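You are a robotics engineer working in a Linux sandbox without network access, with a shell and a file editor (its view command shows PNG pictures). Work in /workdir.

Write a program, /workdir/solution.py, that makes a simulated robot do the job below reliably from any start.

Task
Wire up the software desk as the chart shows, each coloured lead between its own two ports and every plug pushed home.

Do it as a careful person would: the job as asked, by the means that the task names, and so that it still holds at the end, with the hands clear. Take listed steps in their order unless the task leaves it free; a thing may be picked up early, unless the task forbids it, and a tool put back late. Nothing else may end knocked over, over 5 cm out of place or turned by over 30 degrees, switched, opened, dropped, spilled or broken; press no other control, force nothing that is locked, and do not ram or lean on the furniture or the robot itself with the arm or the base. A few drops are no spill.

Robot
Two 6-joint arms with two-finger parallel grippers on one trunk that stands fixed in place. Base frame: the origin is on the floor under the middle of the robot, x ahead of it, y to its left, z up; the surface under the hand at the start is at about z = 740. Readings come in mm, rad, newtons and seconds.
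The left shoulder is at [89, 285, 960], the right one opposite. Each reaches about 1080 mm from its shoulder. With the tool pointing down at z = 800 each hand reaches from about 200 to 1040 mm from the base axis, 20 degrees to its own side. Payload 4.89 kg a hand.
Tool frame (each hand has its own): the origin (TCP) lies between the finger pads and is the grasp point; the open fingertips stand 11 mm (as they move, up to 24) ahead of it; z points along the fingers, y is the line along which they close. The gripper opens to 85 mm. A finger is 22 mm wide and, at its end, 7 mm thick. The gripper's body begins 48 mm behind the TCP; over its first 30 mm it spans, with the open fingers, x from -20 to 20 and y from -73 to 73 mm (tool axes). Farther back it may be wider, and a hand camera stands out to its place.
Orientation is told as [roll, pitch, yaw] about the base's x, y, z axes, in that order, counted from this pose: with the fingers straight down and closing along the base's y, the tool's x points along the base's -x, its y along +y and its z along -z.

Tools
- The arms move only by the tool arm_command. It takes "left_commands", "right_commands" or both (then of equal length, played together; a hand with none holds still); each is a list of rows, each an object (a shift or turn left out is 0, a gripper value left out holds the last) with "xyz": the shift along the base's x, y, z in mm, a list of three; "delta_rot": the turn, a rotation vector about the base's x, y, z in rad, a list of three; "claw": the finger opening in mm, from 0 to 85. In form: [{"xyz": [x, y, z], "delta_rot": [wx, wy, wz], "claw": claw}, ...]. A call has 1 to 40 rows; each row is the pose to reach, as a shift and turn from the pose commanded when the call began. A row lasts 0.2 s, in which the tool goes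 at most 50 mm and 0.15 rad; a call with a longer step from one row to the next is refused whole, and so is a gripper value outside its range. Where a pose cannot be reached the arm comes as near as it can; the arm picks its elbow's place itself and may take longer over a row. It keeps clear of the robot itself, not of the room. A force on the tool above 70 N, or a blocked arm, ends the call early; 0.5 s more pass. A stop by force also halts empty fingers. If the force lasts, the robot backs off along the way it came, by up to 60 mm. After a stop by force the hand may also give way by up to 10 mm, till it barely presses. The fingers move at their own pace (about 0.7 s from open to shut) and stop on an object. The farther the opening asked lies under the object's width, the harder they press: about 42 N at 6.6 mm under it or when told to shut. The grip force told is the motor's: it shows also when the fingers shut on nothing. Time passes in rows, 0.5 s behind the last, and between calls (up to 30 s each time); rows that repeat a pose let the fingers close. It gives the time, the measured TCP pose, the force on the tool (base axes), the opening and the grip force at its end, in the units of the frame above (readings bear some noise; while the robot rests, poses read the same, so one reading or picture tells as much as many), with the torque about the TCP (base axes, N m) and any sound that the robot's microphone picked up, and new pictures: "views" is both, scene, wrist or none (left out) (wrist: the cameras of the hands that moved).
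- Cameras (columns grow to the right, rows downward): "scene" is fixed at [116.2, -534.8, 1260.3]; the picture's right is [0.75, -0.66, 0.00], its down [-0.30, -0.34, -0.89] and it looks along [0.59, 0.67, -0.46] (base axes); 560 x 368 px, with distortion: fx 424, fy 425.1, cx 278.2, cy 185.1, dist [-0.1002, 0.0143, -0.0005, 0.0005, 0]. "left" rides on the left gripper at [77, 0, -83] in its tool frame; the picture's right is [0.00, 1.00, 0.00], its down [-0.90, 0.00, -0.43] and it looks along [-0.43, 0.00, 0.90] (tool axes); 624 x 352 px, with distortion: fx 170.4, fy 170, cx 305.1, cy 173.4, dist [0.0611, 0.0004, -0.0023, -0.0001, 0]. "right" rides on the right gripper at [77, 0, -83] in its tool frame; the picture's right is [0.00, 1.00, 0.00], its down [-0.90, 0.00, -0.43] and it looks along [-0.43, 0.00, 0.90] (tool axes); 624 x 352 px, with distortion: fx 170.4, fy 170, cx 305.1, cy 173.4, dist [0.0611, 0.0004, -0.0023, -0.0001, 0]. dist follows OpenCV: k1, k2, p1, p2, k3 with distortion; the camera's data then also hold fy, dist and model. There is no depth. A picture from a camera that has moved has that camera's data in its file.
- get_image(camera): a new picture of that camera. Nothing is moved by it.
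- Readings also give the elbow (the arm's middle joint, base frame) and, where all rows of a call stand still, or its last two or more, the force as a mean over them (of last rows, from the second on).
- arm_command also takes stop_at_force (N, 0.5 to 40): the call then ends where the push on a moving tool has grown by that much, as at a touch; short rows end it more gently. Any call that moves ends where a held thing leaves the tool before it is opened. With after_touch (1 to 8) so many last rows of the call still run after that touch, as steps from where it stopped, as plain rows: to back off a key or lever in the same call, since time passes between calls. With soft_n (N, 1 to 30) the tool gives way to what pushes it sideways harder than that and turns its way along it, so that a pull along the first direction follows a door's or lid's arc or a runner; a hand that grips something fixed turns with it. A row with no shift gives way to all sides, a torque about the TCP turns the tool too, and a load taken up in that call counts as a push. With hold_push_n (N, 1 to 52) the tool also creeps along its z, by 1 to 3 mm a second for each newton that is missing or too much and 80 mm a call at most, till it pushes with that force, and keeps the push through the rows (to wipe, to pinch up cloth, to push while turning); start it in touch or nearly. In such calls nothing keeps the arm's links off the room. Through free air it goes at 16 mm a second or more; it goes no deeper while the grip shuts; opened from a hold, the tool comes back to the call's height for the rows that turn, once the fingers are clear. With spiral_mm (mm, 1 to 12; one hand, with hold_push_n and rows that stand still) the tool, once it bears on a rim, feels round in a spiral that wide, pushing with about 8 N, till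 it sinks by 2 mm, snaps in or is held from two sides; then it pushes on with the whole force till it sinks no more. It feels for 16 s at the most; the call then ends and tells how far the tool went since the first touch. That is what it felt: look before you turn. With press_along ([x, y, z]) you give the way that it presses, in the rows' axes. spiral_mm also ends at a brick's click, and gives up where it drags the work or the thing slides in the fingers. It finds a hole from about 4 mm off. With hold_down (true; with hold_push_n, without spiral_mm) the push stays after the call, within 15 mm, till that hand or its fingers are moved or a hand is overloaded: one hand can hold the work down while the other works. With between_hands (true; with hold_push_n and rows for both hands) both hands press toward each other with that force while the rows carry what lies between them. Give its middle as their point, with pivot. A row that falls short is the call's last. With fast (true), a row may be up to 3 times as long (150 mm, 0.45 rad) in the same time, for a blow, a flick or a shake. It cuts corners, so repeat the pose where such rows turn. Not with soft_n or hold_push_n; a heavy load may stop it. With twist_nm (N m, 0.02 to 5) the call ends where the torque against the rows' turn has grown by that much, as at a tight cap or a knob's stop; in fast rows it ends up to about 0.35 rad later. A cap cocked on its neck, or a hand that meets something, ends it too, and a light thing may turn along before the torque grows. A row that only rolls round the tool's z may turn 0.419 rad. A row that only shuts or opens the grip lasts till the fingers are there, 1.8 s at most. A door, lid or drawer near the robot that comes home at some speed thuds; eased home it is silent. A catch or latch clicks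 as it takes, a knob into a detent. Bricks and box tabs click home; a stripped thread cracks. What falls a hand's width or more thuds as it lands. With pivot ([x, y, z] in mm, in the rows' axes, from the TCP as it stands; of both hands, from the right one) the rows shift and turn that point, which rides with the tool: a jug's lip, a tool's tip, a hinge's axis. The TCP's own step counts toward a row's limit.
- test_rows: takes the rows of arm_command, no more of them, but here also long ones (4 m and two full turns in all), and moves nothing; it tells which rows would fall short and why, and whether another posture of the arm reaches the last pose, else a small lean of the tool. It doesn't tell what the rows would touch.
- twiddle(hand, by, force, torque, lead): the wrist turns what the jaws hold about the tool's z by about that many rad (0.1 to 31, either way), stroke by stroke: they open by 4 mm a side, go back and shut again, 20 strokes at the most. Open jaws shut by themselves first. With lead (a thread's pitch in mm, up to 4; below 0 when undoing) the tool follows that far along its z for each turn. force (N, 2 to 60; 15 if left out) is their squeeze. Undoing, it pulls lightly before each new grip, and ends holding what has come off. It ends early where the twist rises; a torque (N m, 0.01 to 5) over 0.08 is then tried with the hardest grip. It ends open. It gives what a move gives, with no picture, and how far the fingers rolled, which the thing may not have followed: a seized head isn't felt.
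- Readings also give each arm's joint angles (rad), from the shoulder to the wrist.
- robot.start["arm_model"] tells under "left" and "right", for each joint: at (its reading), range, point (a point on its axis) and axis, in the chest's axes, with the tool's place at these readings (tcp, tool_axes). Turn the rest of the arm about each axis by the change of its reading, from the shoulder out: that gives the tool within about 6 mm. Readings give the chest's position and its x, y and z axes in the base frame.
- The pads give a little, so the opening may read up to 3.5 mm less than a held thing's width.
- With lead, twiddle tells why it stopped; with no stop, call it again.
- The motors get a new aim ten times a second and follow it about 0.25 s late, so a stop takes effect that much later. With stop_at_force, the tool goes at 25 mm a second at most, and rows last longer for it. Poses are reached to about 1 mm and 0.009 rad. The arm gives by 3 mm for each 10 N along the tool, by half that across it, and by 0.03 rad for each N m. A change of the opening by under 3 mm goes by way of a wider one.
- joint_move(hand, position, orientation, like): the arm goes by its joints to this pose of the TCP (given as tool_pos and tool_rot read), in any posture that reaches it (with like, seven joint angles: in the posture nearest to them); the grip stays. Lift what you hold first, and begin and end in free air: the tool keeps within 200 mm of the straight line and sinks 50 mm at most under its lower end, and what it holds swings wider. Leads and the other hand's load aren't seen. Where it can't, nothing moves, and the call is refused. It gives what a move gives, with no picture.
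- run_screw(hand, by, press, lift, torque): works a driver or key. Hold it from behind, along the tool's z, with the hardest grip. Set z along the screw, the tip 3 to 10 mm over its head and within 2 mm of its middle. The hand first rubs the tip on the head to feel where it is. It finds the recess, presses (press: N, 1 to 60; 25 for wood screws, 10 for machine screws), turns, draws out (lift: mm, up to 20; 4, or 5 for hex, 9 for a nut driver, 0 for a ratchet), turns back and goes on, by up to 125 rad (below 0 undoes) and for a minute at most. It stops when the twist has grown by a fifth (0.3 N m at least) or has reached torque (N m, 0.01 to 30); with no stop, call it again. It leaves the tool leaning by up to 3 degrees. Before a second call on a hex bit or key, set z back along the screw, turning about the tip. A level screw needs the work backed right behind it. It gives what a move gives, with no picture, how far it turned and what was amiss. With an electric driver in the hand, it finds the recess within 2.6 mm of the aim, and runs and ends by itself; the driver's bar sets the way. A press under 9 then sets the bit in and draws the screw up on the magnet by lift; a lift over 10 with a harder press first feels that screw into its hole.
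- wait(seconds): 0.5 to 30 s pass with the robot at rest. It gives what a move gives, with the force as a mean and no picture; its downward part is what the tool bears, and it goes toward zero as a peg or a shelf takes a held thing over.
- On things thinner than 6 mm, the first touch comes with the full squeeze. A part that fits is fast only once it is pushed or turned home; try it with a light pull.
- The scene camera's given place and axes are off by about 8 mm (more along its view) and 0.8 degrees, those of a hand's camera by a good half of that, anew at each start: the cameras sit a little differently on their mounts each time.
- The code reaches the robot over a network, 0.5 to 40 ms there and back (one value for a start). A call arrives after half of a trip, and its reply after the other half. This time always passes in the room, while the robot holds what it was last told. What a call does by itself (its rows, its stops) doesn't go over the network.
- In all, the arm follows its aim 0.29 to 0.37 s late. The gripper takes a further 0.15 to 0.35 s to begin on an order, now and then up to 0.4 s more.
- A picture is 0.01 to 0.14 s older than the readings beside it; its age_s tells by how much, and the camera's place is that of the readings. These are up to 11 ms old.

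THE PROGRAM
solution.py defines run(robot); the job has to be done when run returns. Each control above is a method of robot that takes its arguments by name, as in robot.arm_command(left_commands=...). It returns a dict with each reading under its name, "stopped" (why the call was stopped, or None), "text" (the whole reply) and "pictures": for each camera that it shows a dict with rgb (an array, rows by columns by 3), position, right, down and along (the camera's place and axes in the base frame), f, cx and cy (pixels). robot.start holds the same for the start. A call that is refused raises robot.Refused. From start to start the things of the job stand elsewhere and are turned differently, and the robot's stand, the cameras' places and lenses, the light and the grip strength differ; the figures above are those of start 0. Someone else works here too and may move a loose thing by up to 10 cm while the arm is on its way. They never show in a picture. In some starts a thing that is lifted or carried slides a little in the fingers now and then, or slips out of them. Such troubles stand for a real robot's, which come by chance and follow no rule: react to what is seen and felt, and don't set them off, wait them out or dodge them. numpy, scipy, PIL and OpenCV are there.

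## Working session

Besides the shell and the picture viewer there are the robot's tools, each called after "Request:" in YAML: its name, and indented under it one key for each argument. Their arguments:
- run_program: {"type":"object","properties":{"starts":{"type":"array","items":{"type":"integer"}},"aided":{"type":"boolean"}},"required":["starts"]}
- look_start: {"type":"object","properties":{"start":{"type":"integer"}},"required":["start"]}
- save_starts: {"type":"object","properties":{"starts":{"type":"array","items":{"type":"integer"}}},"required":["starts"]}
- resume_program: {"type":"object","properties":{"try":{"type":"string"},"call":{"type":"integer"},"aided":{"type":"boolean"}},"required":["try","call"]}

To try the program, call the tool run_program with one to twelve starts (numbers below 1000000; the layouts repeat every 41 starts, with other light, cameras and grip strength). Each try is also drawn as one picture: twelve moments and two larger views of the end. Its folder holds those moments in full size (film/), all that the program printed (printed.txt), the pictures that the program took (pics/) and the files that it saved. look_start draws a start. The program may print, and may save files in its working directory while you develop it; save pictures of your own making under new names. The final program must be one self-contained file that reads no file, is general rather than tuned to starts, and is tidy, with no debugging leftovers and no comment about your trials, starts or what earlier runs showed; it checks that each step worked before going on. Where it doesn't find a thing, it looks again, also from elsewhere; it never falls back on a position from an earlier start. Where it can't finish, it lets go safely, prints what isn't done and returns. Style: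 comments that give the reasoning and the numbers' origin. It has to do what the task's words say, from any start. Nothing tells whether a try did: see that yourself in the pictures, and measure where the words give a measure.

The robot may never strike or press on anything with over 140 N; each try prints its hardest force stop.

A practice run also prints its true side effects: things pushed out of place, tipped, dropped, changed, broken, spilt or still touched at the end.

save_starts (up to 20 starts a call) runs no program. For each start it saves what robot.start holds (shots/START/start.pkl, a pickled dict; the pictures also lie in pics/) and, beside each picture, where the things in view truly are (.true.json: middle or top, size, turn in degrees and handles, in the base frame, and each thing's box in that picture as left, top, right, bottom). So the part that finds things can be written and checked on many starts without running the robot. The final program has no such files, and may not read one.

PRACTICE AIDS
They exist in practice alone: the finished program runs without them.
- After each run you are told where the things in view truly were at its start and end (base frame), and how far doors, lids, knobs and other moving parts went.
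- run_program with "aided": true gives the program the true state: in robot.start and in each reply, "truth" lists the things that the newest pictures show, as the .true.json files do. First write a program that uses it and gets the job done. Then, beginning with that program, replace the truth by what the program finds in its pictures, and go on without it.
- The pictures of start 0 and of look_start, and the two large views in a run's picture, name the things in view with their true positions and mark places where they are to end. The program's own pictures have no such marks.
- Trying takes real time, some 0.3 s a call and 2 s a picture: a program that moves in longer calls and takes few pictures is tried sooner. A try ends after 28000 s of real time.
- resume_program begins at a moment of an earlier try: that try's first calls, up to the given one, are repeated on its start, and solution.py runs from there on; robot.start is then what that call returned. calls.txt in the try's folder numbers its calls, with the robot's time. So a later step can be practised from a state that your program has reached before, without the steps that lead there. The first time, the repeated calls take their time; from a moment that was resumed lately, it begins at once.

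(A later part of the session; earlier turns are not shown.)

```bash
cd /workdir; cat > base.py <<'EOF'
import numpy as np, cv2, pickle, time
from scipy.spatial.transform import Rotation as Rot
R0=np.diag([-1.,1,-1])
def rpy2R(r): return Rot.from_euler('xyz',r).as_matrix()@R0
def toolR(yaw,tilt): return rpy2R([0,-tilt,yaw])
class Arm:
    def __init__(s,robot,side):
        s.r=robot; s.side=side; s.last=robot.start; s.sync()
    def meas(s):
        return np.array(s.last[s.side+'_tool_pos'],float), rpy2R(s.last[s.side+'_tool_rot'])
    def sync(s): s.p,s.R=s.meas()
    def rows(s,way,claw=None,step=40,rstep=.13,hold=0):
        out=[];p0,Ra=s.p,s.R
        for p,R in way:
            p=np.array(p,float); R=Ra if R is None else R
            w=Rot.from_matrix(R@Ra.T).as_rotvec()
            n=max(1,int(np.ceil(max(np.linalg.norm(p-p0)/step,np.linalg.norm(w)/rstep))))
            for i in range(1,n+1):
                Ri=Rot.from_rotvec(w*i/n).as_matrix()@Ra
                row={'xyz':(p0+(p-p0)*i/n-s.p).tolist(),'delta_rot':Rot.from_matrix(Ri@s.R.T).as_rotvec().tolist()}
                if claw is not None: row['claw']=claw
                out.append(row)
            p0,Ra=p,R
        return out+[out[-1]]*hold,p0,Ra
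    def go(s,p,R=None,claw=None,step=40,hold=0,via=(),**kw):
        rows,p,R=s.rows(list(via)+[(p,R)],claw,step,hold=hold)
        s.last=s.r.arm_command(**{s.side+'_commands':rows},**kw)
        s.p,s.R=p,R
        if s.last['stopped']: print('STOP',s.last['stopped']); s.sync()
        return s.last
EOF
cat base.py - > solution.py <<'EOF'
def run(robot):
    L=Arm(robot,'left');Rr=Arm(robot,'right')
    log=[]
    print(robot.start.get('truth'))
    d=np.radians
    for A,ys in ((L,(340,240,140,40)),(Rr,(-240,-140,-40,60))):
        home=A.p.copy()
        for y in ys:
            t=time.time()
            r=A.go([730,y,830],toolR(0,d(30)),views='wrist',hold=1); log.append(r)
            print(time.time()-t,A.p,r['text']); print([ (t['name'],t['centre']) for t in r.get('truth',[])] if isinstance(r.get('truth'),list) else r.get('truth'))
        r=A.go([700,ys[1],830],toolR(0,0),views='wrist',hold=1,claw=30); log.append(r)
        r=A.go([700,ys[2],800],toolR(0,0),views='both',hold=1,claw=0); log.append(r)
        A.go(home+[0,100 if A is L else -100,0])
    pickle.dump(log,open('log.pkl','wb'))
EOF
```

```text
(no output)
```

Request:
run_program:
  starts: [0]
  aided: true

```text
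start 0: the program ran to its end; ended at 27 s after 14 calls; force stops 0; side effects: none; picture: runs/003_start0/film.png
truly, at the start (base frame, mm): red patch lead middle [548.0, 211.0, 743.0]; red banana plug middle [673.0, 229.0, 745.0], turned -92.0 degrees; red banana plug middle [671.0, 185.0, 745.0], turned -92.0 degrees; black patch lead middle [603.0, 356.0, 743.0]; black banana plug middle [728.0, 365.0, 745.0], turned -96.0 degrees; black banana plug middle [723.0, 322.0, 745.0], turned -96.0 degrees; blue patch lead middle [587.0, -9.0, 743.0]; blue network plug middle [700.0, 41.0, 745.0], turned -76.0 degrees; blue network plug middle [710.0, -2.0, 745.0], turned -76.0 degrees; green patch lead middle [568.0, 136.0, 742.0]; green audio plug middle [692.0, 141.0, 744.0], turned -98.0 degrees; green audio plug middle [686.0, 97.0, 744.0], turned -98.0 degrees; yellow patch lead middle [567.0, -236.0, 742.0]; yellow barrel plug middle [682.0, -210.0, 745.0], turned -86.0 degrees; yellow usb plug middle [691.0, -246.0, 744.0], turned -93.0 degrees; white patch lead middle [642.0, -130.0, 742.0]
truly, at the end (base frame, mm): red patch lead middle [548.0, 211.0, 743.0]; red banana plug middle [673.0, 229.0, 745.0], turned -92.0 degrees; red banana plug middle [671.0, 185.0, 745.0], turned -92.0 degrees; black patch lead middle [603.0, 356.0, 743.0]; black banana plug middle [728.0, 365.0, 745.0], turned -96.0 degrees; black banana plug middle [723.0, 322.0, 745.0], turned -96.0 degrees; blue patch lead middle [587.0, -9.0, 743.0]; blue network plug middle [700.0, 41.0, 745.0], turned -76.0 degrees; blue network plug middle [710.0, -2.0, 745.0], turned -76.0 degrees; green patch lead middle [568.0, 136.0, 742.0]; green audio plug middle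 [692.0, 141.0, 744.0], turned -98.0 degrees; green audio plug middle [686.0, 97.0, 744.0], turned -98.0 degrees; yellow patch lead middle [567.0, -236.0, 742.0]; yellow barrel plug middle [682.0, -210.0, 745.0], turned -86.0 degrees; yellow usb plug middle [691.0, -246.0, 744.0], turned -93.0 degrees; white patch lead middle [642.0, -130.0, 742.0]
, 0.749, 0.0, 1.609, 2.847, 1.765, 0.353]
right_elbow: [324.9, -298.7, 1271.7]
right joints allow a turn about the tool's z of: [2.618, -3.316]
chest position: [0.1, 0.0, 960.0]
chest axes: [[1.0, 0.0001, 0.0], [-0.0001, 1.0, 0.0001], [0.0, -0.0001, 1.0]]
[('red patch lead', [548.0, 211.0, 743.0]), ('red banana plug', [673.0, 229.0, 745.0]), ('red banana plug', [671.0, 185.0, 745.0]), ('black patch lead', [603.0, 356.0, 743.0]), ('black banana plug', [728.0, 365.0, 745.0]), ('black banana plug', [723.0, 322.0, 745.0]), ('blue patch lead', [587.0, -9.0, 743.0]), ('blue network plug', [700.0, 41.0, 745.0]), ('blue network plug', [710.0, -2.0, 745.0]), ('green patch lead', [568.0, 136.0, 742.0]), ('green audio plug', [692.0, 141.0, 744.0]), ('green audio plug', [686.0, 97.0, 744.0]), ('yellow patch lead', [567.0, -236.0, 742.0]), ('yellow barrel plug', [682.0, -210.0, 745.0]), ('yellow usb plug', [691.0, -246.0, 744.0]), ('white patch lead', [642.0, -130.0, 742.0])]
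1.8942911624908447 [730.  60. 830.] clock: 20.5
left_tool_pos: [642.0, 509.6, 1081.4]
left_tool_rot: [-0.002, 0.002, 0.0]
left_wrist_force: [-0.2, 0.2, 0.4]
left_ft_torque: [-0.01, 0.03, 0.02]
left_width: 0.0
left_grasp_force: 33.9
left_joint angles: [-0.382, 0.202, 0.0, 1.504, 1.705, 1.569, -0.382]
left_elbow: [140.5, 443.1, 1375.1]
right_tool_pos: [730.6, 59.7, 830.4]
right_tool_rot: [0.002, -0.522, 0.0]
right_wrist_force: [0.0, -0.2, -0.1]
right_ft_torque: [0.0, -0.01, -0.01]
right_width: 85.0
right_grasp_force: 0.1
right_joint angles: [0.532, 0.853, 0.0, 1.388, 2.702, 1.824, 0.471]
right_elbow: [333.4, -249.8, 1239.4]
right joints allow a turn about the tool's z of: [2.443, -3.491]
chest position: [0.1, 0.0, 960.0]
chest axes: [[1.0, 0.0001, 0.0], [-0.0001, 1.0, 0.0], [0.0, 0.0, 1.0]]
[('red patch lead', [548.0, 211.0, 743.0]), ('red banana plug', [673.0, 229.0, 745.0]), ('red banana plug', [671.0, 185.0, 745.0]), ('black patch lead', [603.0, 356.0, 743.0]), ('black banana plug', [728.0, 365.0, 745.0]), ('black banana plug', [723.0, 322.0, 745.0]), ('blue patch lead', [587.0, -9.0, 743.0]), ('blue network plug', [700.0, 41.0, 745.0]), ('blue network plug', [710.0, -2.0, 745.0]), ('green patch lead', [568.0, 136.0, 742.0]), ('green audio plug', [692.0, 141.0, 744.0]), ('green audio plug', [686.0, 97.0, 744.0]), ('yellow patch lead', [567.0, -236.0, 742.0]), ('yellow barrel plug', [682.0, -210.0, 745.0]), ('yellow usb plug', [691.0, -246.0, 744.0]), ('white patch lead', [642.0, -130.0, 742.0])]
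```

```bash
cd /workdir; ls runs/003_start0 runs/003_start0/pics; cat runs/003_start0/calls.txt | cut -c1-200; cat > mont.py <<'EOF'
import cv2,numpy as np,sys
def mont(files,out,cols=2,s=1.5,crop=None):
    ims=[]
    for f in files:
        im=cv2.imread(f) if isinstance(f,str) else f
        if crop: im=im[crop[1]:crop[3],crop[0]:crop[2]]
        ims.append(cv2.resize(im,None,fx=s,fy=s,interpolation=cv2.INTER_CUBIC))
    h=max(i.shape[0] for i in ims);w=max(i.shape[1] for i in ims)
    ims=[cv2.copyMakeBorder(i,0,h-i.shape[0],0,w-i.shape[1],0) for i in ims]
    while len(ims)%cols: ims.append(ims[0]*0)
    cv2.imwrite(out,np.vstack([np.hstack(ims[i:i+cols]) for i in range(0,len(ims),cols)]))
if __name__=='__main__':
    mont(sys.argv[4:],sys.argv[1],int(sys.argv[2]),float(sys.argv[3]))
EOF
python3 mont.py v/a.png 2 1.5 $(ls runs/003_start0/pics/*left.png | sed -n 2,7p)
```

```text
runs/003_start0:
calls.txt
film
film.png
log.pkl
pics
printed.txt
solution.py

runs/003_start0/pics:
000_left.json
000_left.png
000_right.json
000_right.png
000_scene.json
000_scene.png
001_left.json
001_left.png
002_left.json
002_left.png
003_left.json
003_left.png
005_left.json
005_left.png
006_left.json
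006_left.png
007_left.json
007_left.png
007_scene.json
007_scene.png
009_right.json
009_right.png
011_right.json
011_right.png
012_right.json
012_right.png
013_right.json
013_right.png
014_right.json
014_right.png
016_right.json
016_right.png
016_scene.json
016_scene.png
1 2.3 s arm_command
2 3.8 s arm_command
3 5.3 s arm_command
4 6.7 s arm_command
5 8.8 s arm_command
6 10.3 s arm_command
7 13.4 s arm_command
8 16.1 s arm_command
9 17.5 s arm_command
10 19.0 s arm_command
11 20.5 s arm_command
12 22.6 s arm_command
13 24.1 s arm_command
14 26.9 s arm_command
```

View /workdir/v/a.png

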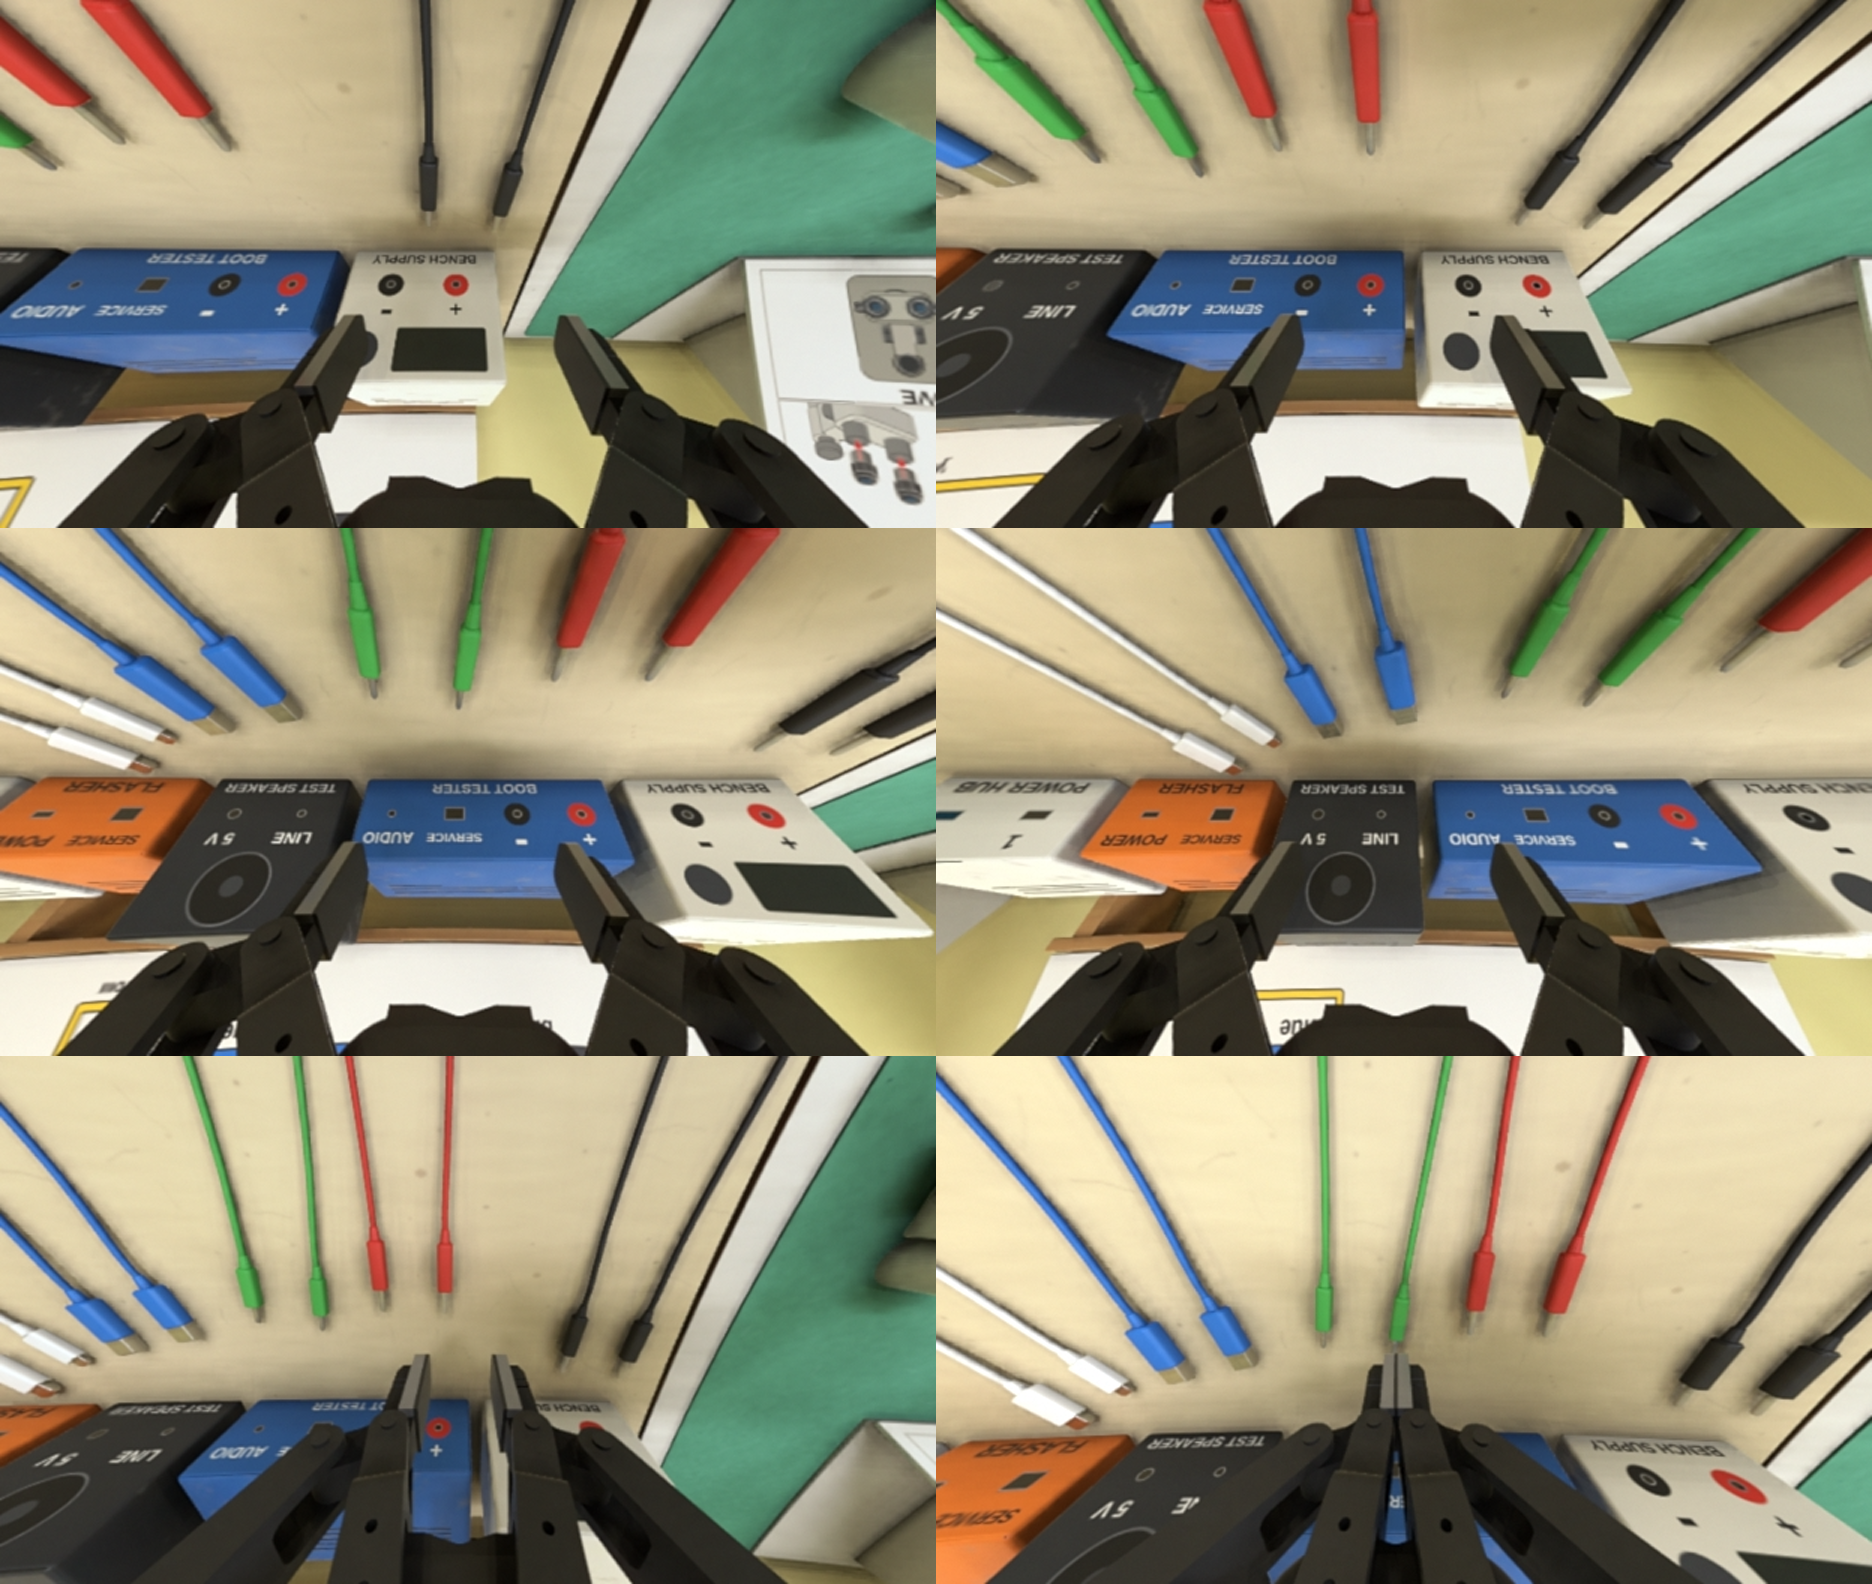

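```bash
cd /workdir; python3 -c "
from mont import *
p='runs/003_start0/pics/'
mont([cv2.imread(p+f)[::-1,::-1][90:352] for f in ('009_right.png','011_right.png')],'v/a.png',1,3)"
```

```text
(no output)
```

View /workdir/v/a.png

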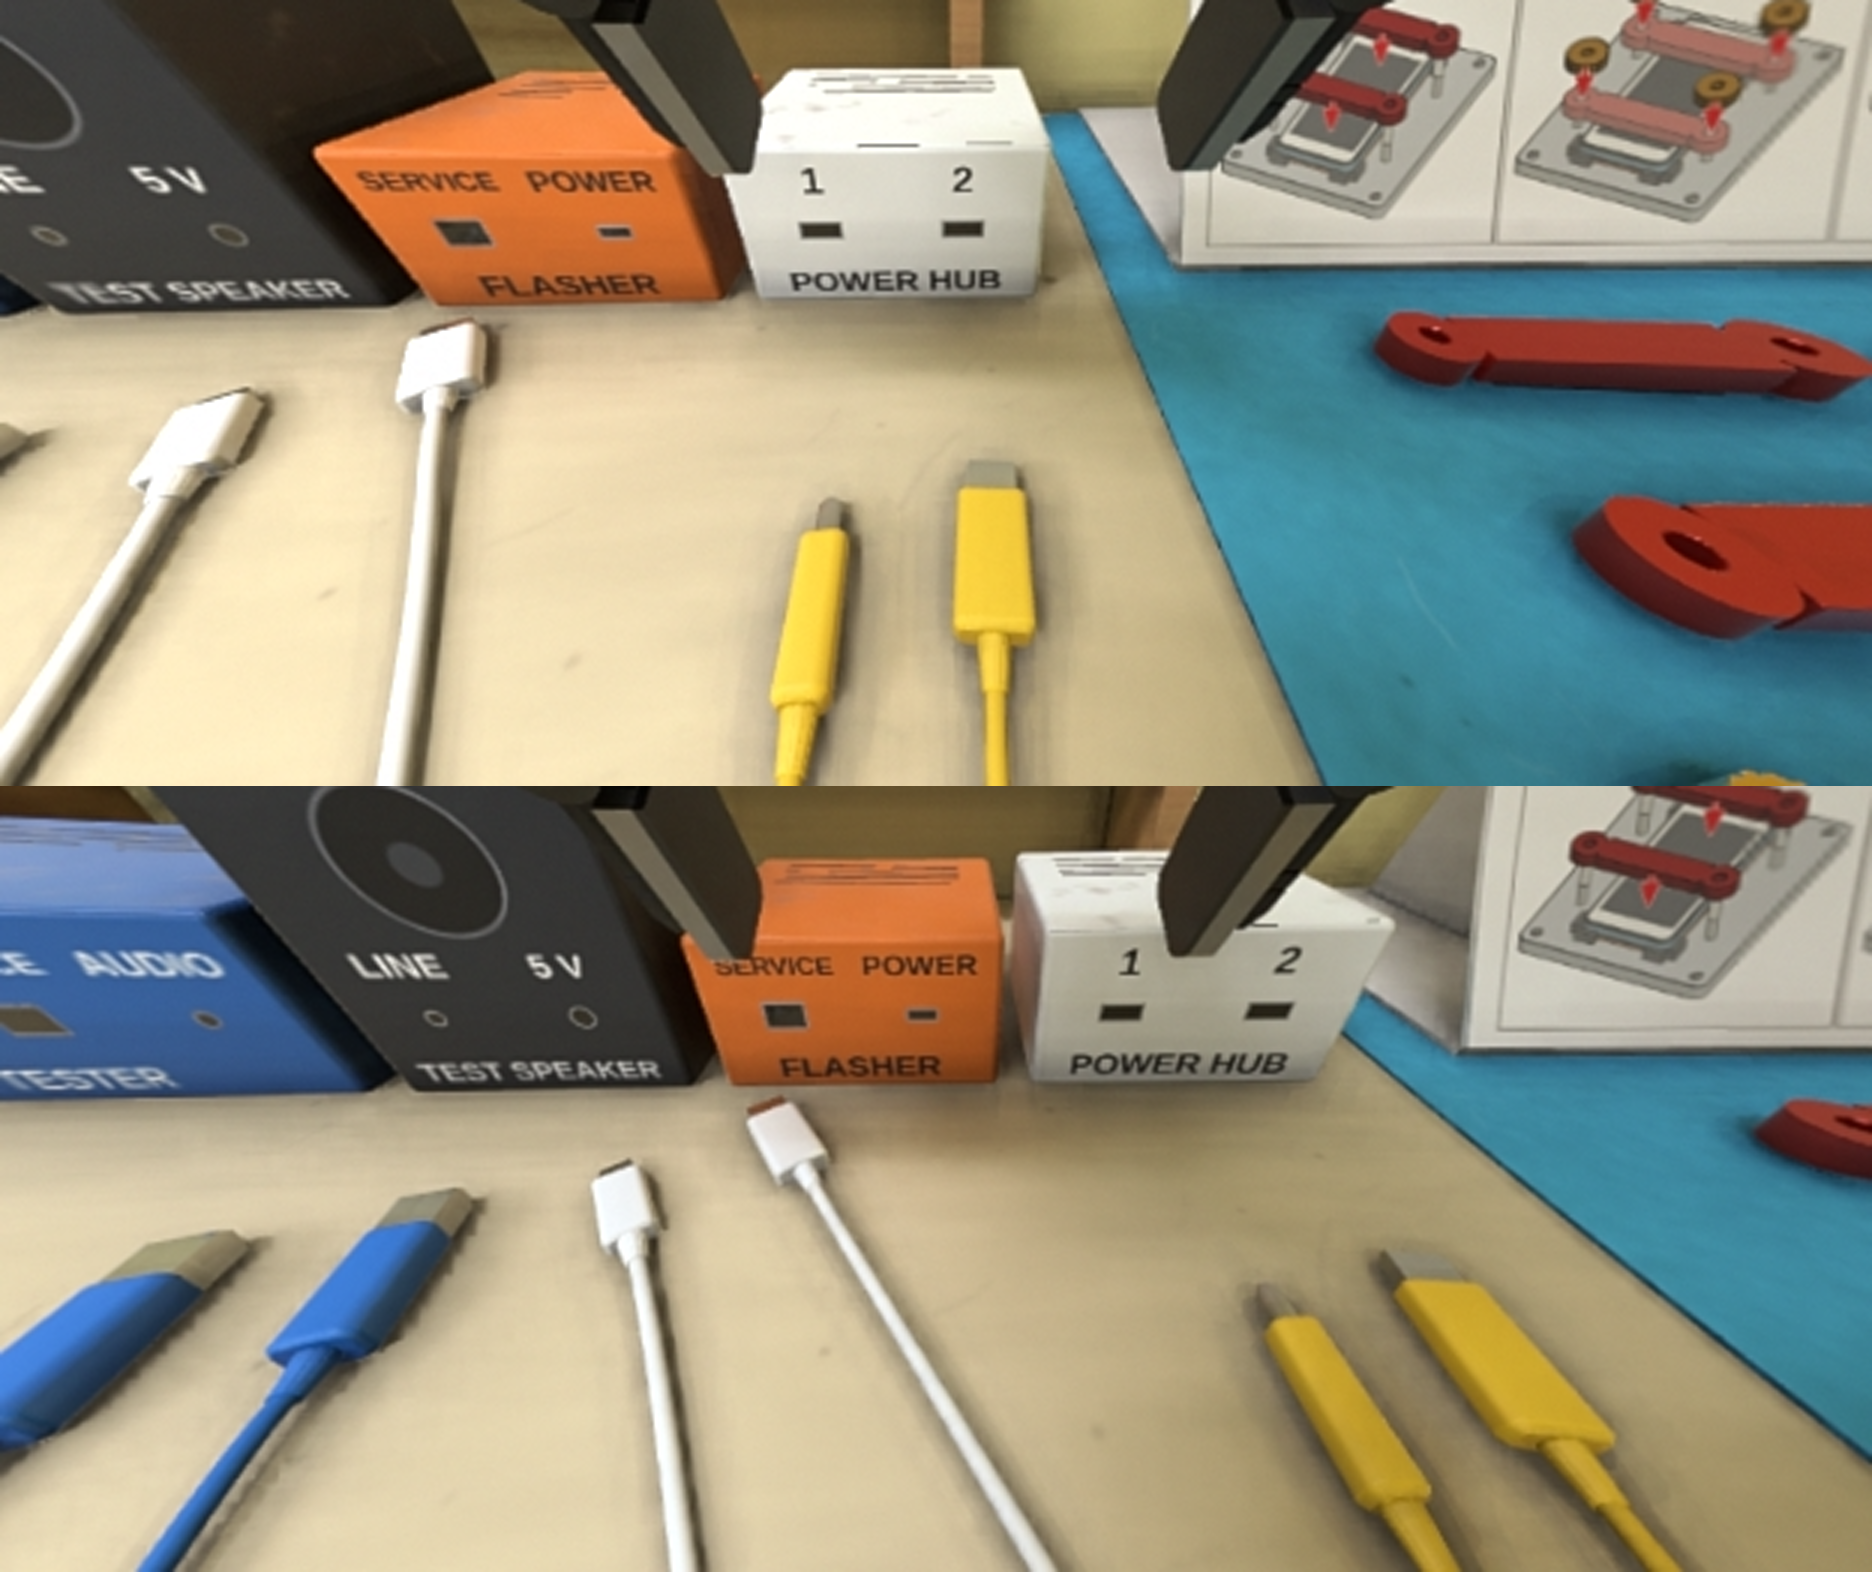

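View /workdir/runs/003_start0/film.png

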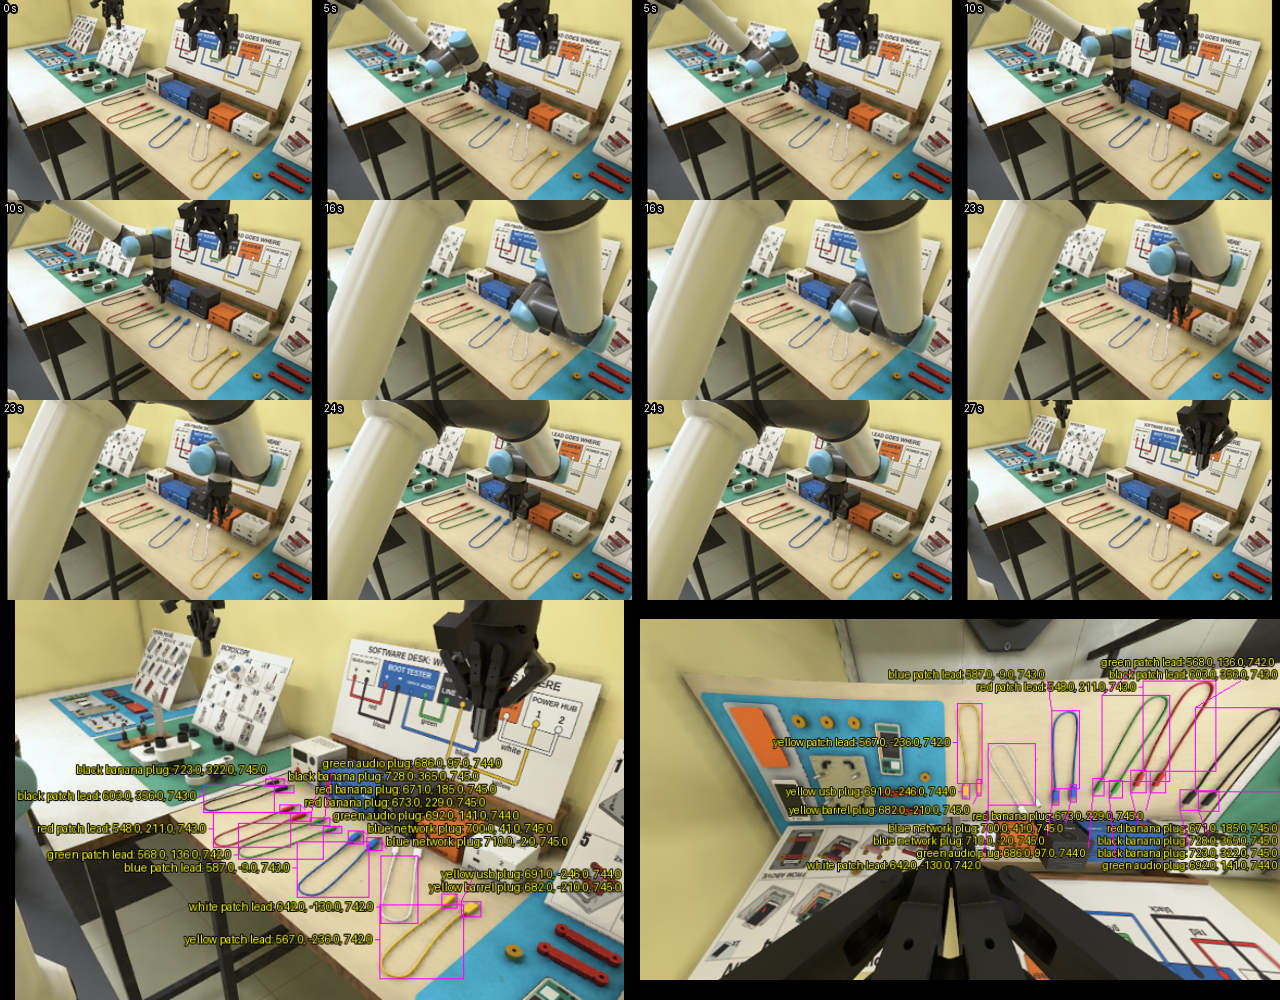

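```bash
cd /workdir; cat > geo.py <<'EOF'
import numpy as np, cv2, pickle
from base import *
def cam_axes(p): 
    M=np.array([p['right'],p['down'],p['along']]).T
    u,_,vt=np.linalg.svd(M); return u@vt
def project(p,X,C=None,M=None):
    C=p['position'] if C is None else C; M=cam_axes(p) if M is None else M
    q=(np.asarray(X,float)-C)@M
    z=np.maximum(q[...,2],1e-3)
    x,y=q[...,0]/z,q[...,1]/z
    k1,k2,p1,p2,k3=p['dist']; r2=x*x+y*y; f=1+r2*(k1+r2*(k2+r2*k3))
    xd=x*f+2*p1*x*y+p2*(r2+2*x*x); yd=y*f+p1*(r2+2*y*y)+2*p2*x*y
    return np.stack([p['f']*xd+p['cx'],p['fy']*yd+p['cy']],-1)
def warp(p,X,**k):
    uv=project(p,X,**k).astype(np.float32)
    return cv2.remap(p['rgb'],uv[...,0],uv[...,1],cv2.INTER_CUBIC)
EOF
python3 -c "
from geo import *
log=pickle.load(open('runs/003_start0/log.pkl','rb'))
print(log[0]['text'])
for r in log:
  for k,p in r['pictures'].items():
    if k!='scene':
      R=rpy2R(r[k+'_tool_rot']); print(k,(R.T@(p['position']-r[k+'_tool_pos'])).round(2), Rot.from_matrix(R.T@cam_axes(p)).as_rotvec().round(4))
P=[log[i]['pictures']['left'] for i in range(4)]
best=[]
for x in np.arange(780,860,2.):
    Y,Z=np.meshgrid(np.arange(230,80,-.5),np.arange(785,742,-.5)); X=np.stack([Y*0+x,Y,Z],-1)
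    a=[warp(p,X).astype(float) for p in P[1:3]]
    best.append((np.abs(a[0]-a[1]).mean(),x))
x=min(best)[1];print(min(best))
Y,Z=np.meshgrid(np.arange(400,-240,-1/3),np.arange(840,730,-1/3)); X=np.stack([Y*0+x,Y,Z],-1)
ims=[warp(p,X) for p in (P[0],P[2],log[8]['pictures']['right'],log[7]['pictures']['right'])]
cv2.imwrite('v/a.png',np.vstack(ims)[...,::-1])
"
```

```text
clock: 2.3
left_tool_pos: [729.4, 340.2, 830.8]
left_tool_rot: [0.0, -0.524, 0.004]
left_wrist_force: [-0.2, -0.4, 0.1]
left_ft_torque: [-0.01, 0.01, 0.01]
left_width: 85.7
left_grasp_force: 0.1
left_joint angles: [-0.099, 0.579, 0.0, 1.97, 3.07, 1.522, -0.084]
left_elbow: [292.0, 434.9, 1316.4]
right_tool_pos: [570.0, -179.4, 1105.1]
right_tool_rot: [0.0, 0.0, 0.0]
right_wrist_force: [0.6, 0.4, -0.6]
right_ft_torque: [-0.02, 0.0, -0.02]
right_width: 85.0
right_grasp_force: 0.0
right_joint angles: [0.201, 0.134, 0.0, 1.522, 1.658, 1.571, 0.201]
right_elbow: [115.3, -403.0, 1382.3]
left joints allow a turn about the tool's z of: [2.967, -3.142]
chest position: [0.1, 0.0, 960.0]
chest axes: [[1.0, 0.0, 0.0001], [0.0, 1.0, 0.0], [-0.0001, 0.0, 1.0]]
left [ 77.32   0.43 -82.45] [-0.3471 -0.3493  1.5436]
left [ 77.21   0.53 -82.85] [-0.3479 -0.349   1.5439]
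left [ 77.36   0.43 -82.91] [-0.3496 -0.3497  1.5429]
left [ 77.53   0.53 -83.01] [-0.35   -0.3495  1.5427]
left [ 76.84   0.59 -82.46] [-0.3486 -0.349   1.5436]
left [ 76.96   0.7  -82.35] [-0.3488 -0.3503  1.5424]
right [ 7.680e+01 -7.000e-02 -8.329e+01] [-0.3481 -0.3508  1.543 ]
right [ 7.711e+01 -7.000e-02 -8.335e+01] [-0.3479 -0.3502  1.5427]
right [ 77.02  -0.23 -83.3 ] [-0.3492 -0.349   1.5432]
right [ 7.675e+01  7.000e-02 -8.337e+01] [-0.349  -0.3492  1.5433]
right [ 77.     0.13 -83.1 ] [-0.3492 -0.3486  1.5435]
right [ 77.    -0.14 -83.1 ] [-0.3493 -0.3478  1.5436]
(np.float64(10.575865633074935), np.float64(782.0))
```

View /workdir/v/a.png

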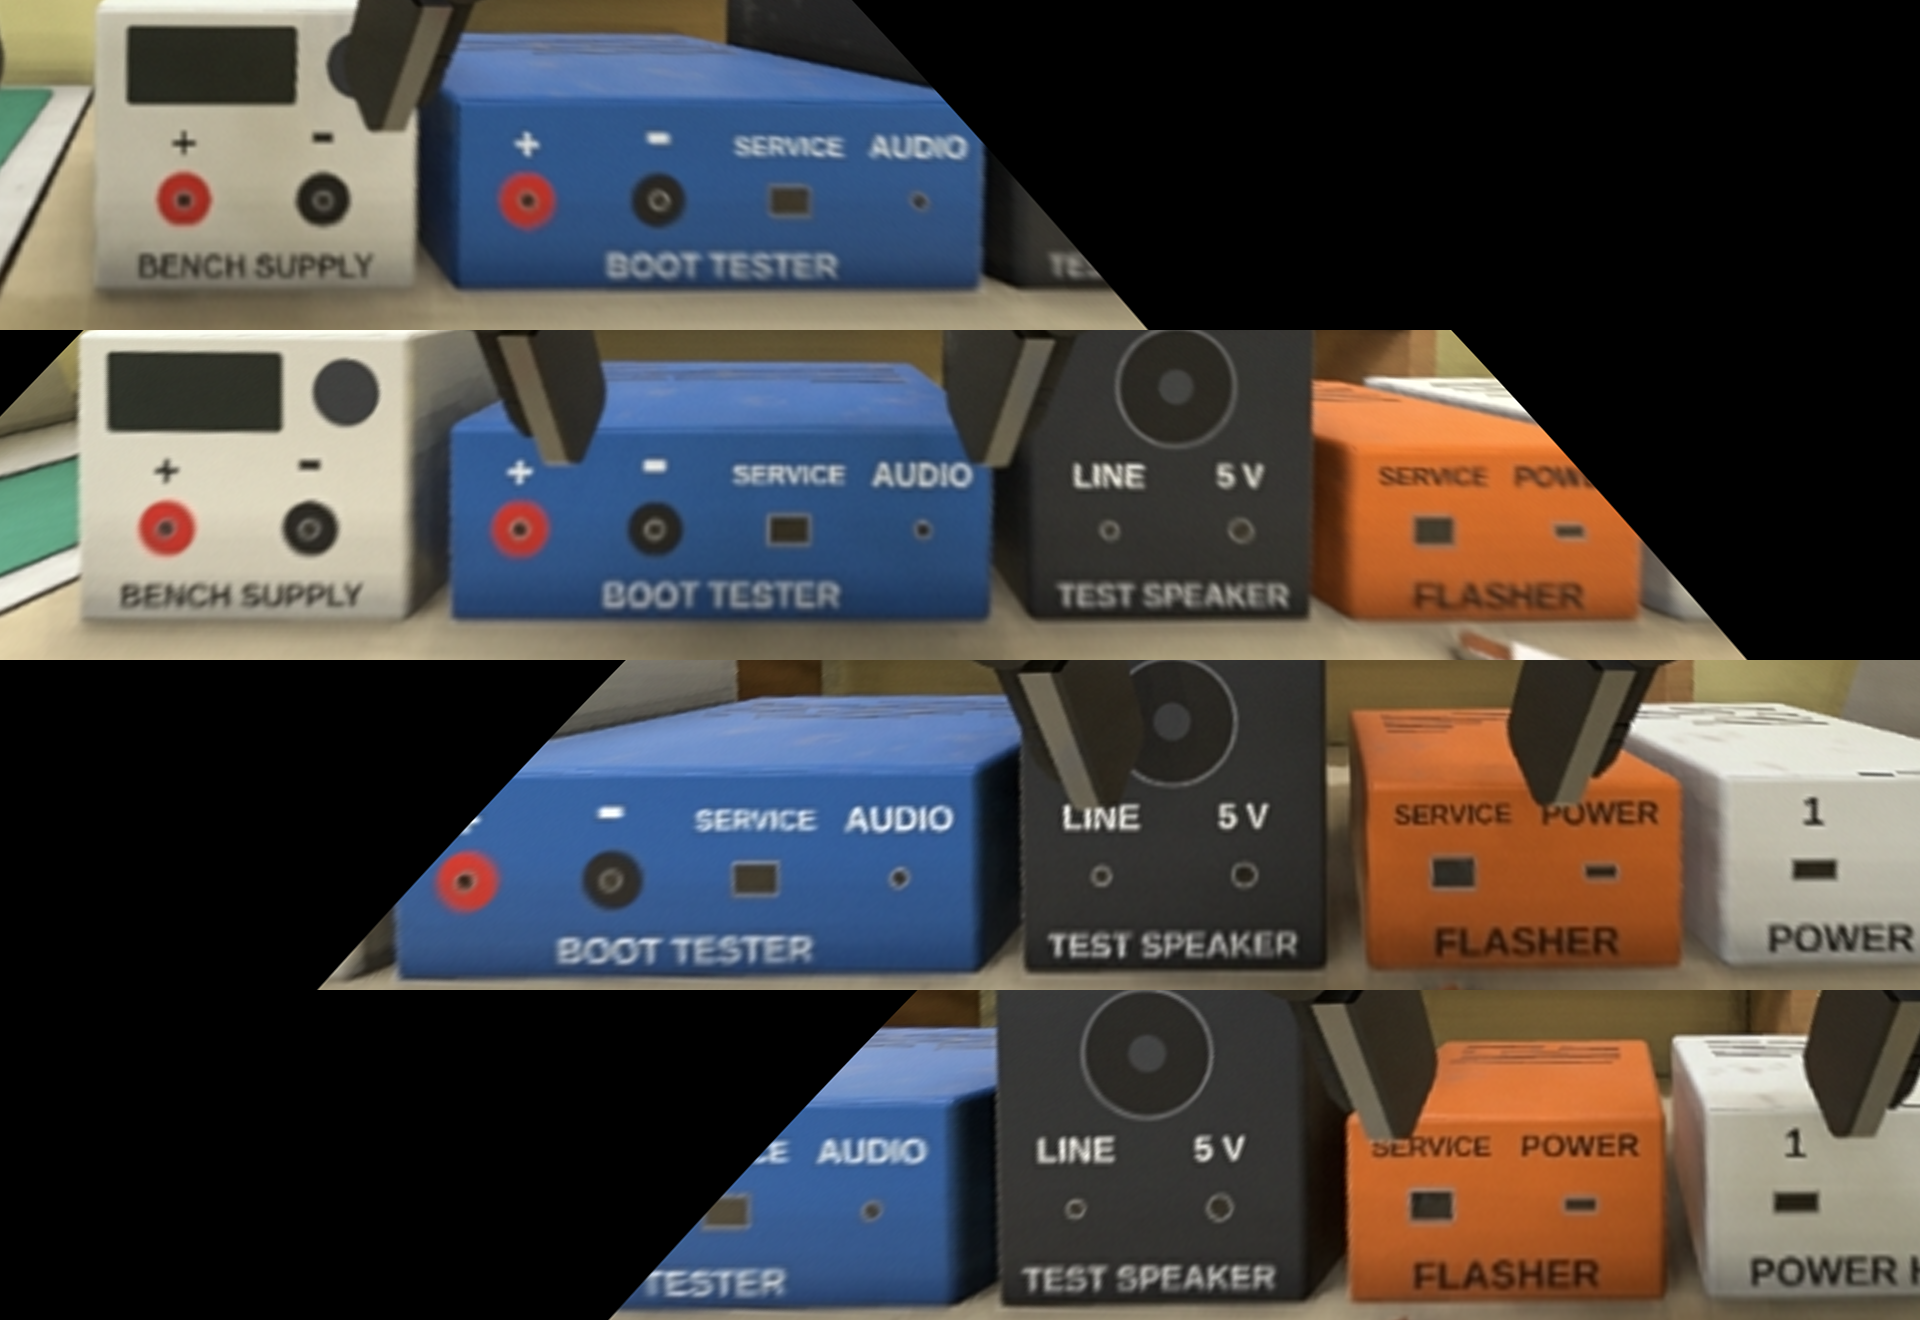

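```bash
cd /workdir; cat > fit0.py <<'EOF'
from geo import *
from scipy.optimize import least_squares
WHITE,BLUE,GREY,ORANGE=(205,203,190),(45,90,160),(52,54,56),(215,100,35)
RED,BLACK=(200,50,45),(35,35,35)
PORTS=[(0,WHITE,(5,),RED),(46,WHITE,(5,),BLACK),(115,BLUE,(5,),RED),(159,BLUE,(5,),BLACK),(203,BLUE,(13,9.5),None),(247,BLUE,(4.4,),None),
 (308,GREY,(4.4,),None),(351,GREY,(6.5,),None),(414,ORANGE,(13,9.5),None),(458,ORANGE,(9.3,3.5),None),(524,WHITE,(13,5.5),None),(568,WHITE,(13,5.5),None)]
S=4
def template(face,hole,disc):
    hw=11 if disc else hole[0]/2+4; hh=11 if disc else hole[-1]/2+4
    u,v=np.meshgrid(np.arange(-int(hw*S),int(hw*S)+1)/S,np.arange(-int(hh*S),int(hh*S)+1)/S)
    d=np.hypot(u,v)-hole[0]/2 if len(hole)==1 else np.maximum(abs(u)-hole[0]/2,abs(v)-hole[1]/2)
    t=np.zeros(u.shape+(3,),np.float32)+face
    if disc: t[np.hypot(u,v)<9]=disc
    t[d<.9]=(140,138,130); t[d<0]=(45,42,36)
    return cv2.GaussianBlur(t.astype(np.float32),(0,0),.4*S)
T=[template(*p[1:]) for p in PORTS]
def find(p,k,X,e,C,M,reach):
    t=T[k]; h,w=t.shape[0]//2+reach*S,t.shape[1]//2+reach*S
    u,v=np.meshgrid(np.arange(-w,w+1)/S,np.arange(-h,h+1)/S)
    G=X+u[...,None]*e-v[...,None]*[0,0,1]
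    uv=project(p,G,C,M)
    if uv.min()<2 or uv[...,0].max()>621 or uv[...,1].max()>349: return
    sc=cv2.matchTemplate(warp(p,G,C=C,M=M).astype(np.float32),t,cv2.TM_CCOEFF_NORMED)
    i,j=np.unravel_index(sc.argmax(),sc.shape)
    if min(i,j)==0 or max(i,j)==len(sc)-1: return
    par=lambda a,b,c:.5*(a-c)/(a-2*b+c)
    du=(j+par(*sc[i,j-1:j+2]))/S-reach; dv=(i+par(*sc[i-1:i+2,j]))/S-reach
    return project(p,X+du*e-[0,0,dv],C,M),sc.max()
def mount(p,m):
    M=cam_axes(p); return p['position']+M@m[:3], M@Rot.from_rotvec(m[3:]).as_matrix()
def solve(pics,X,mounts,reaches=(9,4,3)):
    for reach in reaches:
        obs=[]
        for s,p in pics:
            C,M=mount(p,mounts[s])
            for k in range(12):
                if abs(X[k][1]-C[1])>1.1*abs(X[k][0]-C[0]): continue
                e=X[-1]-X[0]; e/=np.linalg.norm(e)
                f=find(p,k,X[k],e,C,M,reach)
                if f and f[1]>.6: obs.append((s,p,k,f[0],f[1]))
        X0=X.copy()
        def res(v):
            m=v[:12].reshape(2,6); Xs=v[12:].reshape(12,3)
            return np.concatenate([project(p,Xs[k],*mount(p,m[s]))-uv for s,p,k,uv,_ in obs]+[(m/[3,3,3,.005,.005,.005]).ravel()*.15,(Xs-X0).ravel()*.001])
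        r=least_squares(res,np.r_[mounts.ravel(),X.ravel()],loss='soft_l1',f_scale=.2,x_scale='jac')
        mounts=r.x[:12].reshape(2,6); X=r.x[12:].reshape(12,3)
        e=r.fun[:2*len(obs)].reshape(-1,2)
        print(len(obs),'med',np.median(np.hypot(*e.T)),'rms',e.std(0))
    return X,mounts,obs,e,r
if __name__=='__main__':
    np.set_printoptions(suppress=True,precision=3,linewidth=150)
    log=pickle.load(open('runs/003_start0/log.pkl','rb'))
    pics=[(int(k=='right'),p) for r in log for k,p in r['pictures'].items() if k!='scene']
    X=np.array([[780,339-p[0],772] for p in PORTS],float)
    X,m,obs,e,r=solve(pics,X,np.zeros((2,6)))
    print(X,m,np.diff(X[:,1]))
    for k in range(12): print(k,np.round([o[4] for o in obs if o[2]==k],2), np.round([np.hypot(*x) for o,x in zip(obs,e) if o[2]==k],2))
EOF
python3 fit0.py
```

```text
48 med 0.09547392097940278 rms [0.088 0.084]
53 med 0.10028833362494577 rms [0.098 0.083]
53 med 0.09707326695314775 rms [0.1   0.083]
[[ 779.825  335.081  772.625]
 [ 780.352  289.266  772.375]
 [ 780.417  221.359  772.375]
 [ 780.3    177.383  772.331]
 [ 780.229  133.424  772.34 ]
 [ 780.217   89.392  772.336]
 [ 780.21    27.424  772.417]
 [ 780.214  -16.602  772.351]
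 [ 780.172  -81.61   772.393]
 [ 780.206 -127.509  772.357]
 [ 780.067 -194.604  772.366]
 [ 780.    -229.     772.   ]] [[-1.391 -2.203  1.848 -0.002 -0.013 -0.   ]
 [ 0.795  3.367  9.467  0.003 -0.005  0.008]] [-45.816 -67.906 -43.976 -43.958 -44.032 -61.967 -44.027 -65.008 -45.899 -67.094 -34.396]
0 [0.96 0.97] [0.06 0.06]
1 [0.98 0.98 0.98 0.98] [0.11 0.08 0.09 0.13]
2 [0.95 0.95 0.95 0.92 0.95] [0.17 0.09 0.08 0.19 0.04]
3 [0.96 0.96 0.95 0.96 0.96] [0.08 0.17 0.11 0.05 0.12]
4 [0.94 0.92 0.93 0.94] [0.06 0.1  0.03 0.06]
5 [0.89 0.88 0.89 0.88 0.9  0.9  0.92] [0.05 0.17 0.12 0.05 0.13 0.12 0.29]
6 [0.84 0.86 0.86 0.91 0.88] [0.21 0.03 0.06 0.08 0.18]
7 [0.81 0.86 0.78 0.9  0.88 0.84 0.78] [0.09 0.1  0.09 0.15 0.08 0.05 0.31]
8 [0.95 0.96 0.96 0.96 0.95] [0.13 0.1  0.16 0.08 0.13]
9 [0.93 0.94 0.94 0.94 0.92] [0.04 0.11 0.25 0.08 0.24]
10 [0.99 1.   0.99 0.99] [0.2  0.1  0.01 0.11]
11 [] []
```

```bash
cd /workdir; cat base.py - > solution.py <<'EOF'
d=np.radians
def show(A,tag=''):
    r=A.last;s=A.side
    extra=[l for l in r['text'].split('\n') if not l.startswith(('left','right','chest','clock'))]
    print(tag,'cmd',A.p.round(1),'pos',r[s+'_tool_pos'],'rot',r[s+'_tool_rot'],'F',r[s+'_wrist_force'],'w',r[s+'_width'],r[s+'_grasp_force'],extra or '')
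def truth(r,name):
    for t in r.get('truth',[]):
        if name in t['name'] and 'plug' in t['name']: print('   T',t['centre'],t['yaw'],t['tilt'])
def run(robot):
    L=Arm(robot,'left');Rr=Arm(robot,'right')
    T=d(10)
    Rr.go([690,90,830],toolR(d(70),d(40)),via=[([650,-50,950],toolR(d(40),d(20)))])
    L.go([740,280,790],toolR(0,T),claw=0,via=[([700,250,900],toolR(0,T))],hold=2);show(L)
    for z in (768,767,766,765,764,763):
        L.go([740,280,z],hold=2);show(L,'touch')
    L.go([740,280,800],claw=28)
    h=d(-2);a=np.array([np.cos(h),np.sin(h),0])
    g=np.array([673,229,766.9])+a*(-10-3.8)
    L.go(g+[0,0,30],toolR(h,T),hold=1,views='wrist')
    L.go(g,hold=2,views='wrist');show(L,'down')
    L.go(g,claw=0,hold=2,views='wrist');show(L,'shut');truth(L.last,'red')
    L.go(g+[0,0,27],hold=1,views='wrist');show(L,'up');truth(L.last,'red')
    robot.get_image(camera='right')
    # tip is 24.5+13.8 ahead of TCP
    q=np.array([780.2-38.3,335.3,766.9+27])
    L.go(q-[6,0,0],toolR(0,T),hold=1,views='wrist',step=25);show(L,'pre');truth(L.last,'red')
    for x in (-2,0,2,4,6,8,10,12,14,15,16,17,18,19,20,21):
        L.go(q+[x,0,0],hold=2,views='wrist' if x in(0,8,21) else 'none');show(L,x);truth(L.last,'red')
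        if abs(L.last['left_wrist_force'][0])>30: break
    robot.get_image(camera='right')
    L.go(L.p-[3,0,0],hold=2);show(L,'back')
    L.go(L.p,claw=26,hold=2,views='wrist');show(L,'open');truth(L.last,'red')
    L.go(L.p+[-10,0,40],views='wrist');show(L,'away');truth(L.last,'red')
    robot.get_image(camera='right')
EOF
```

```text
(no output)
```

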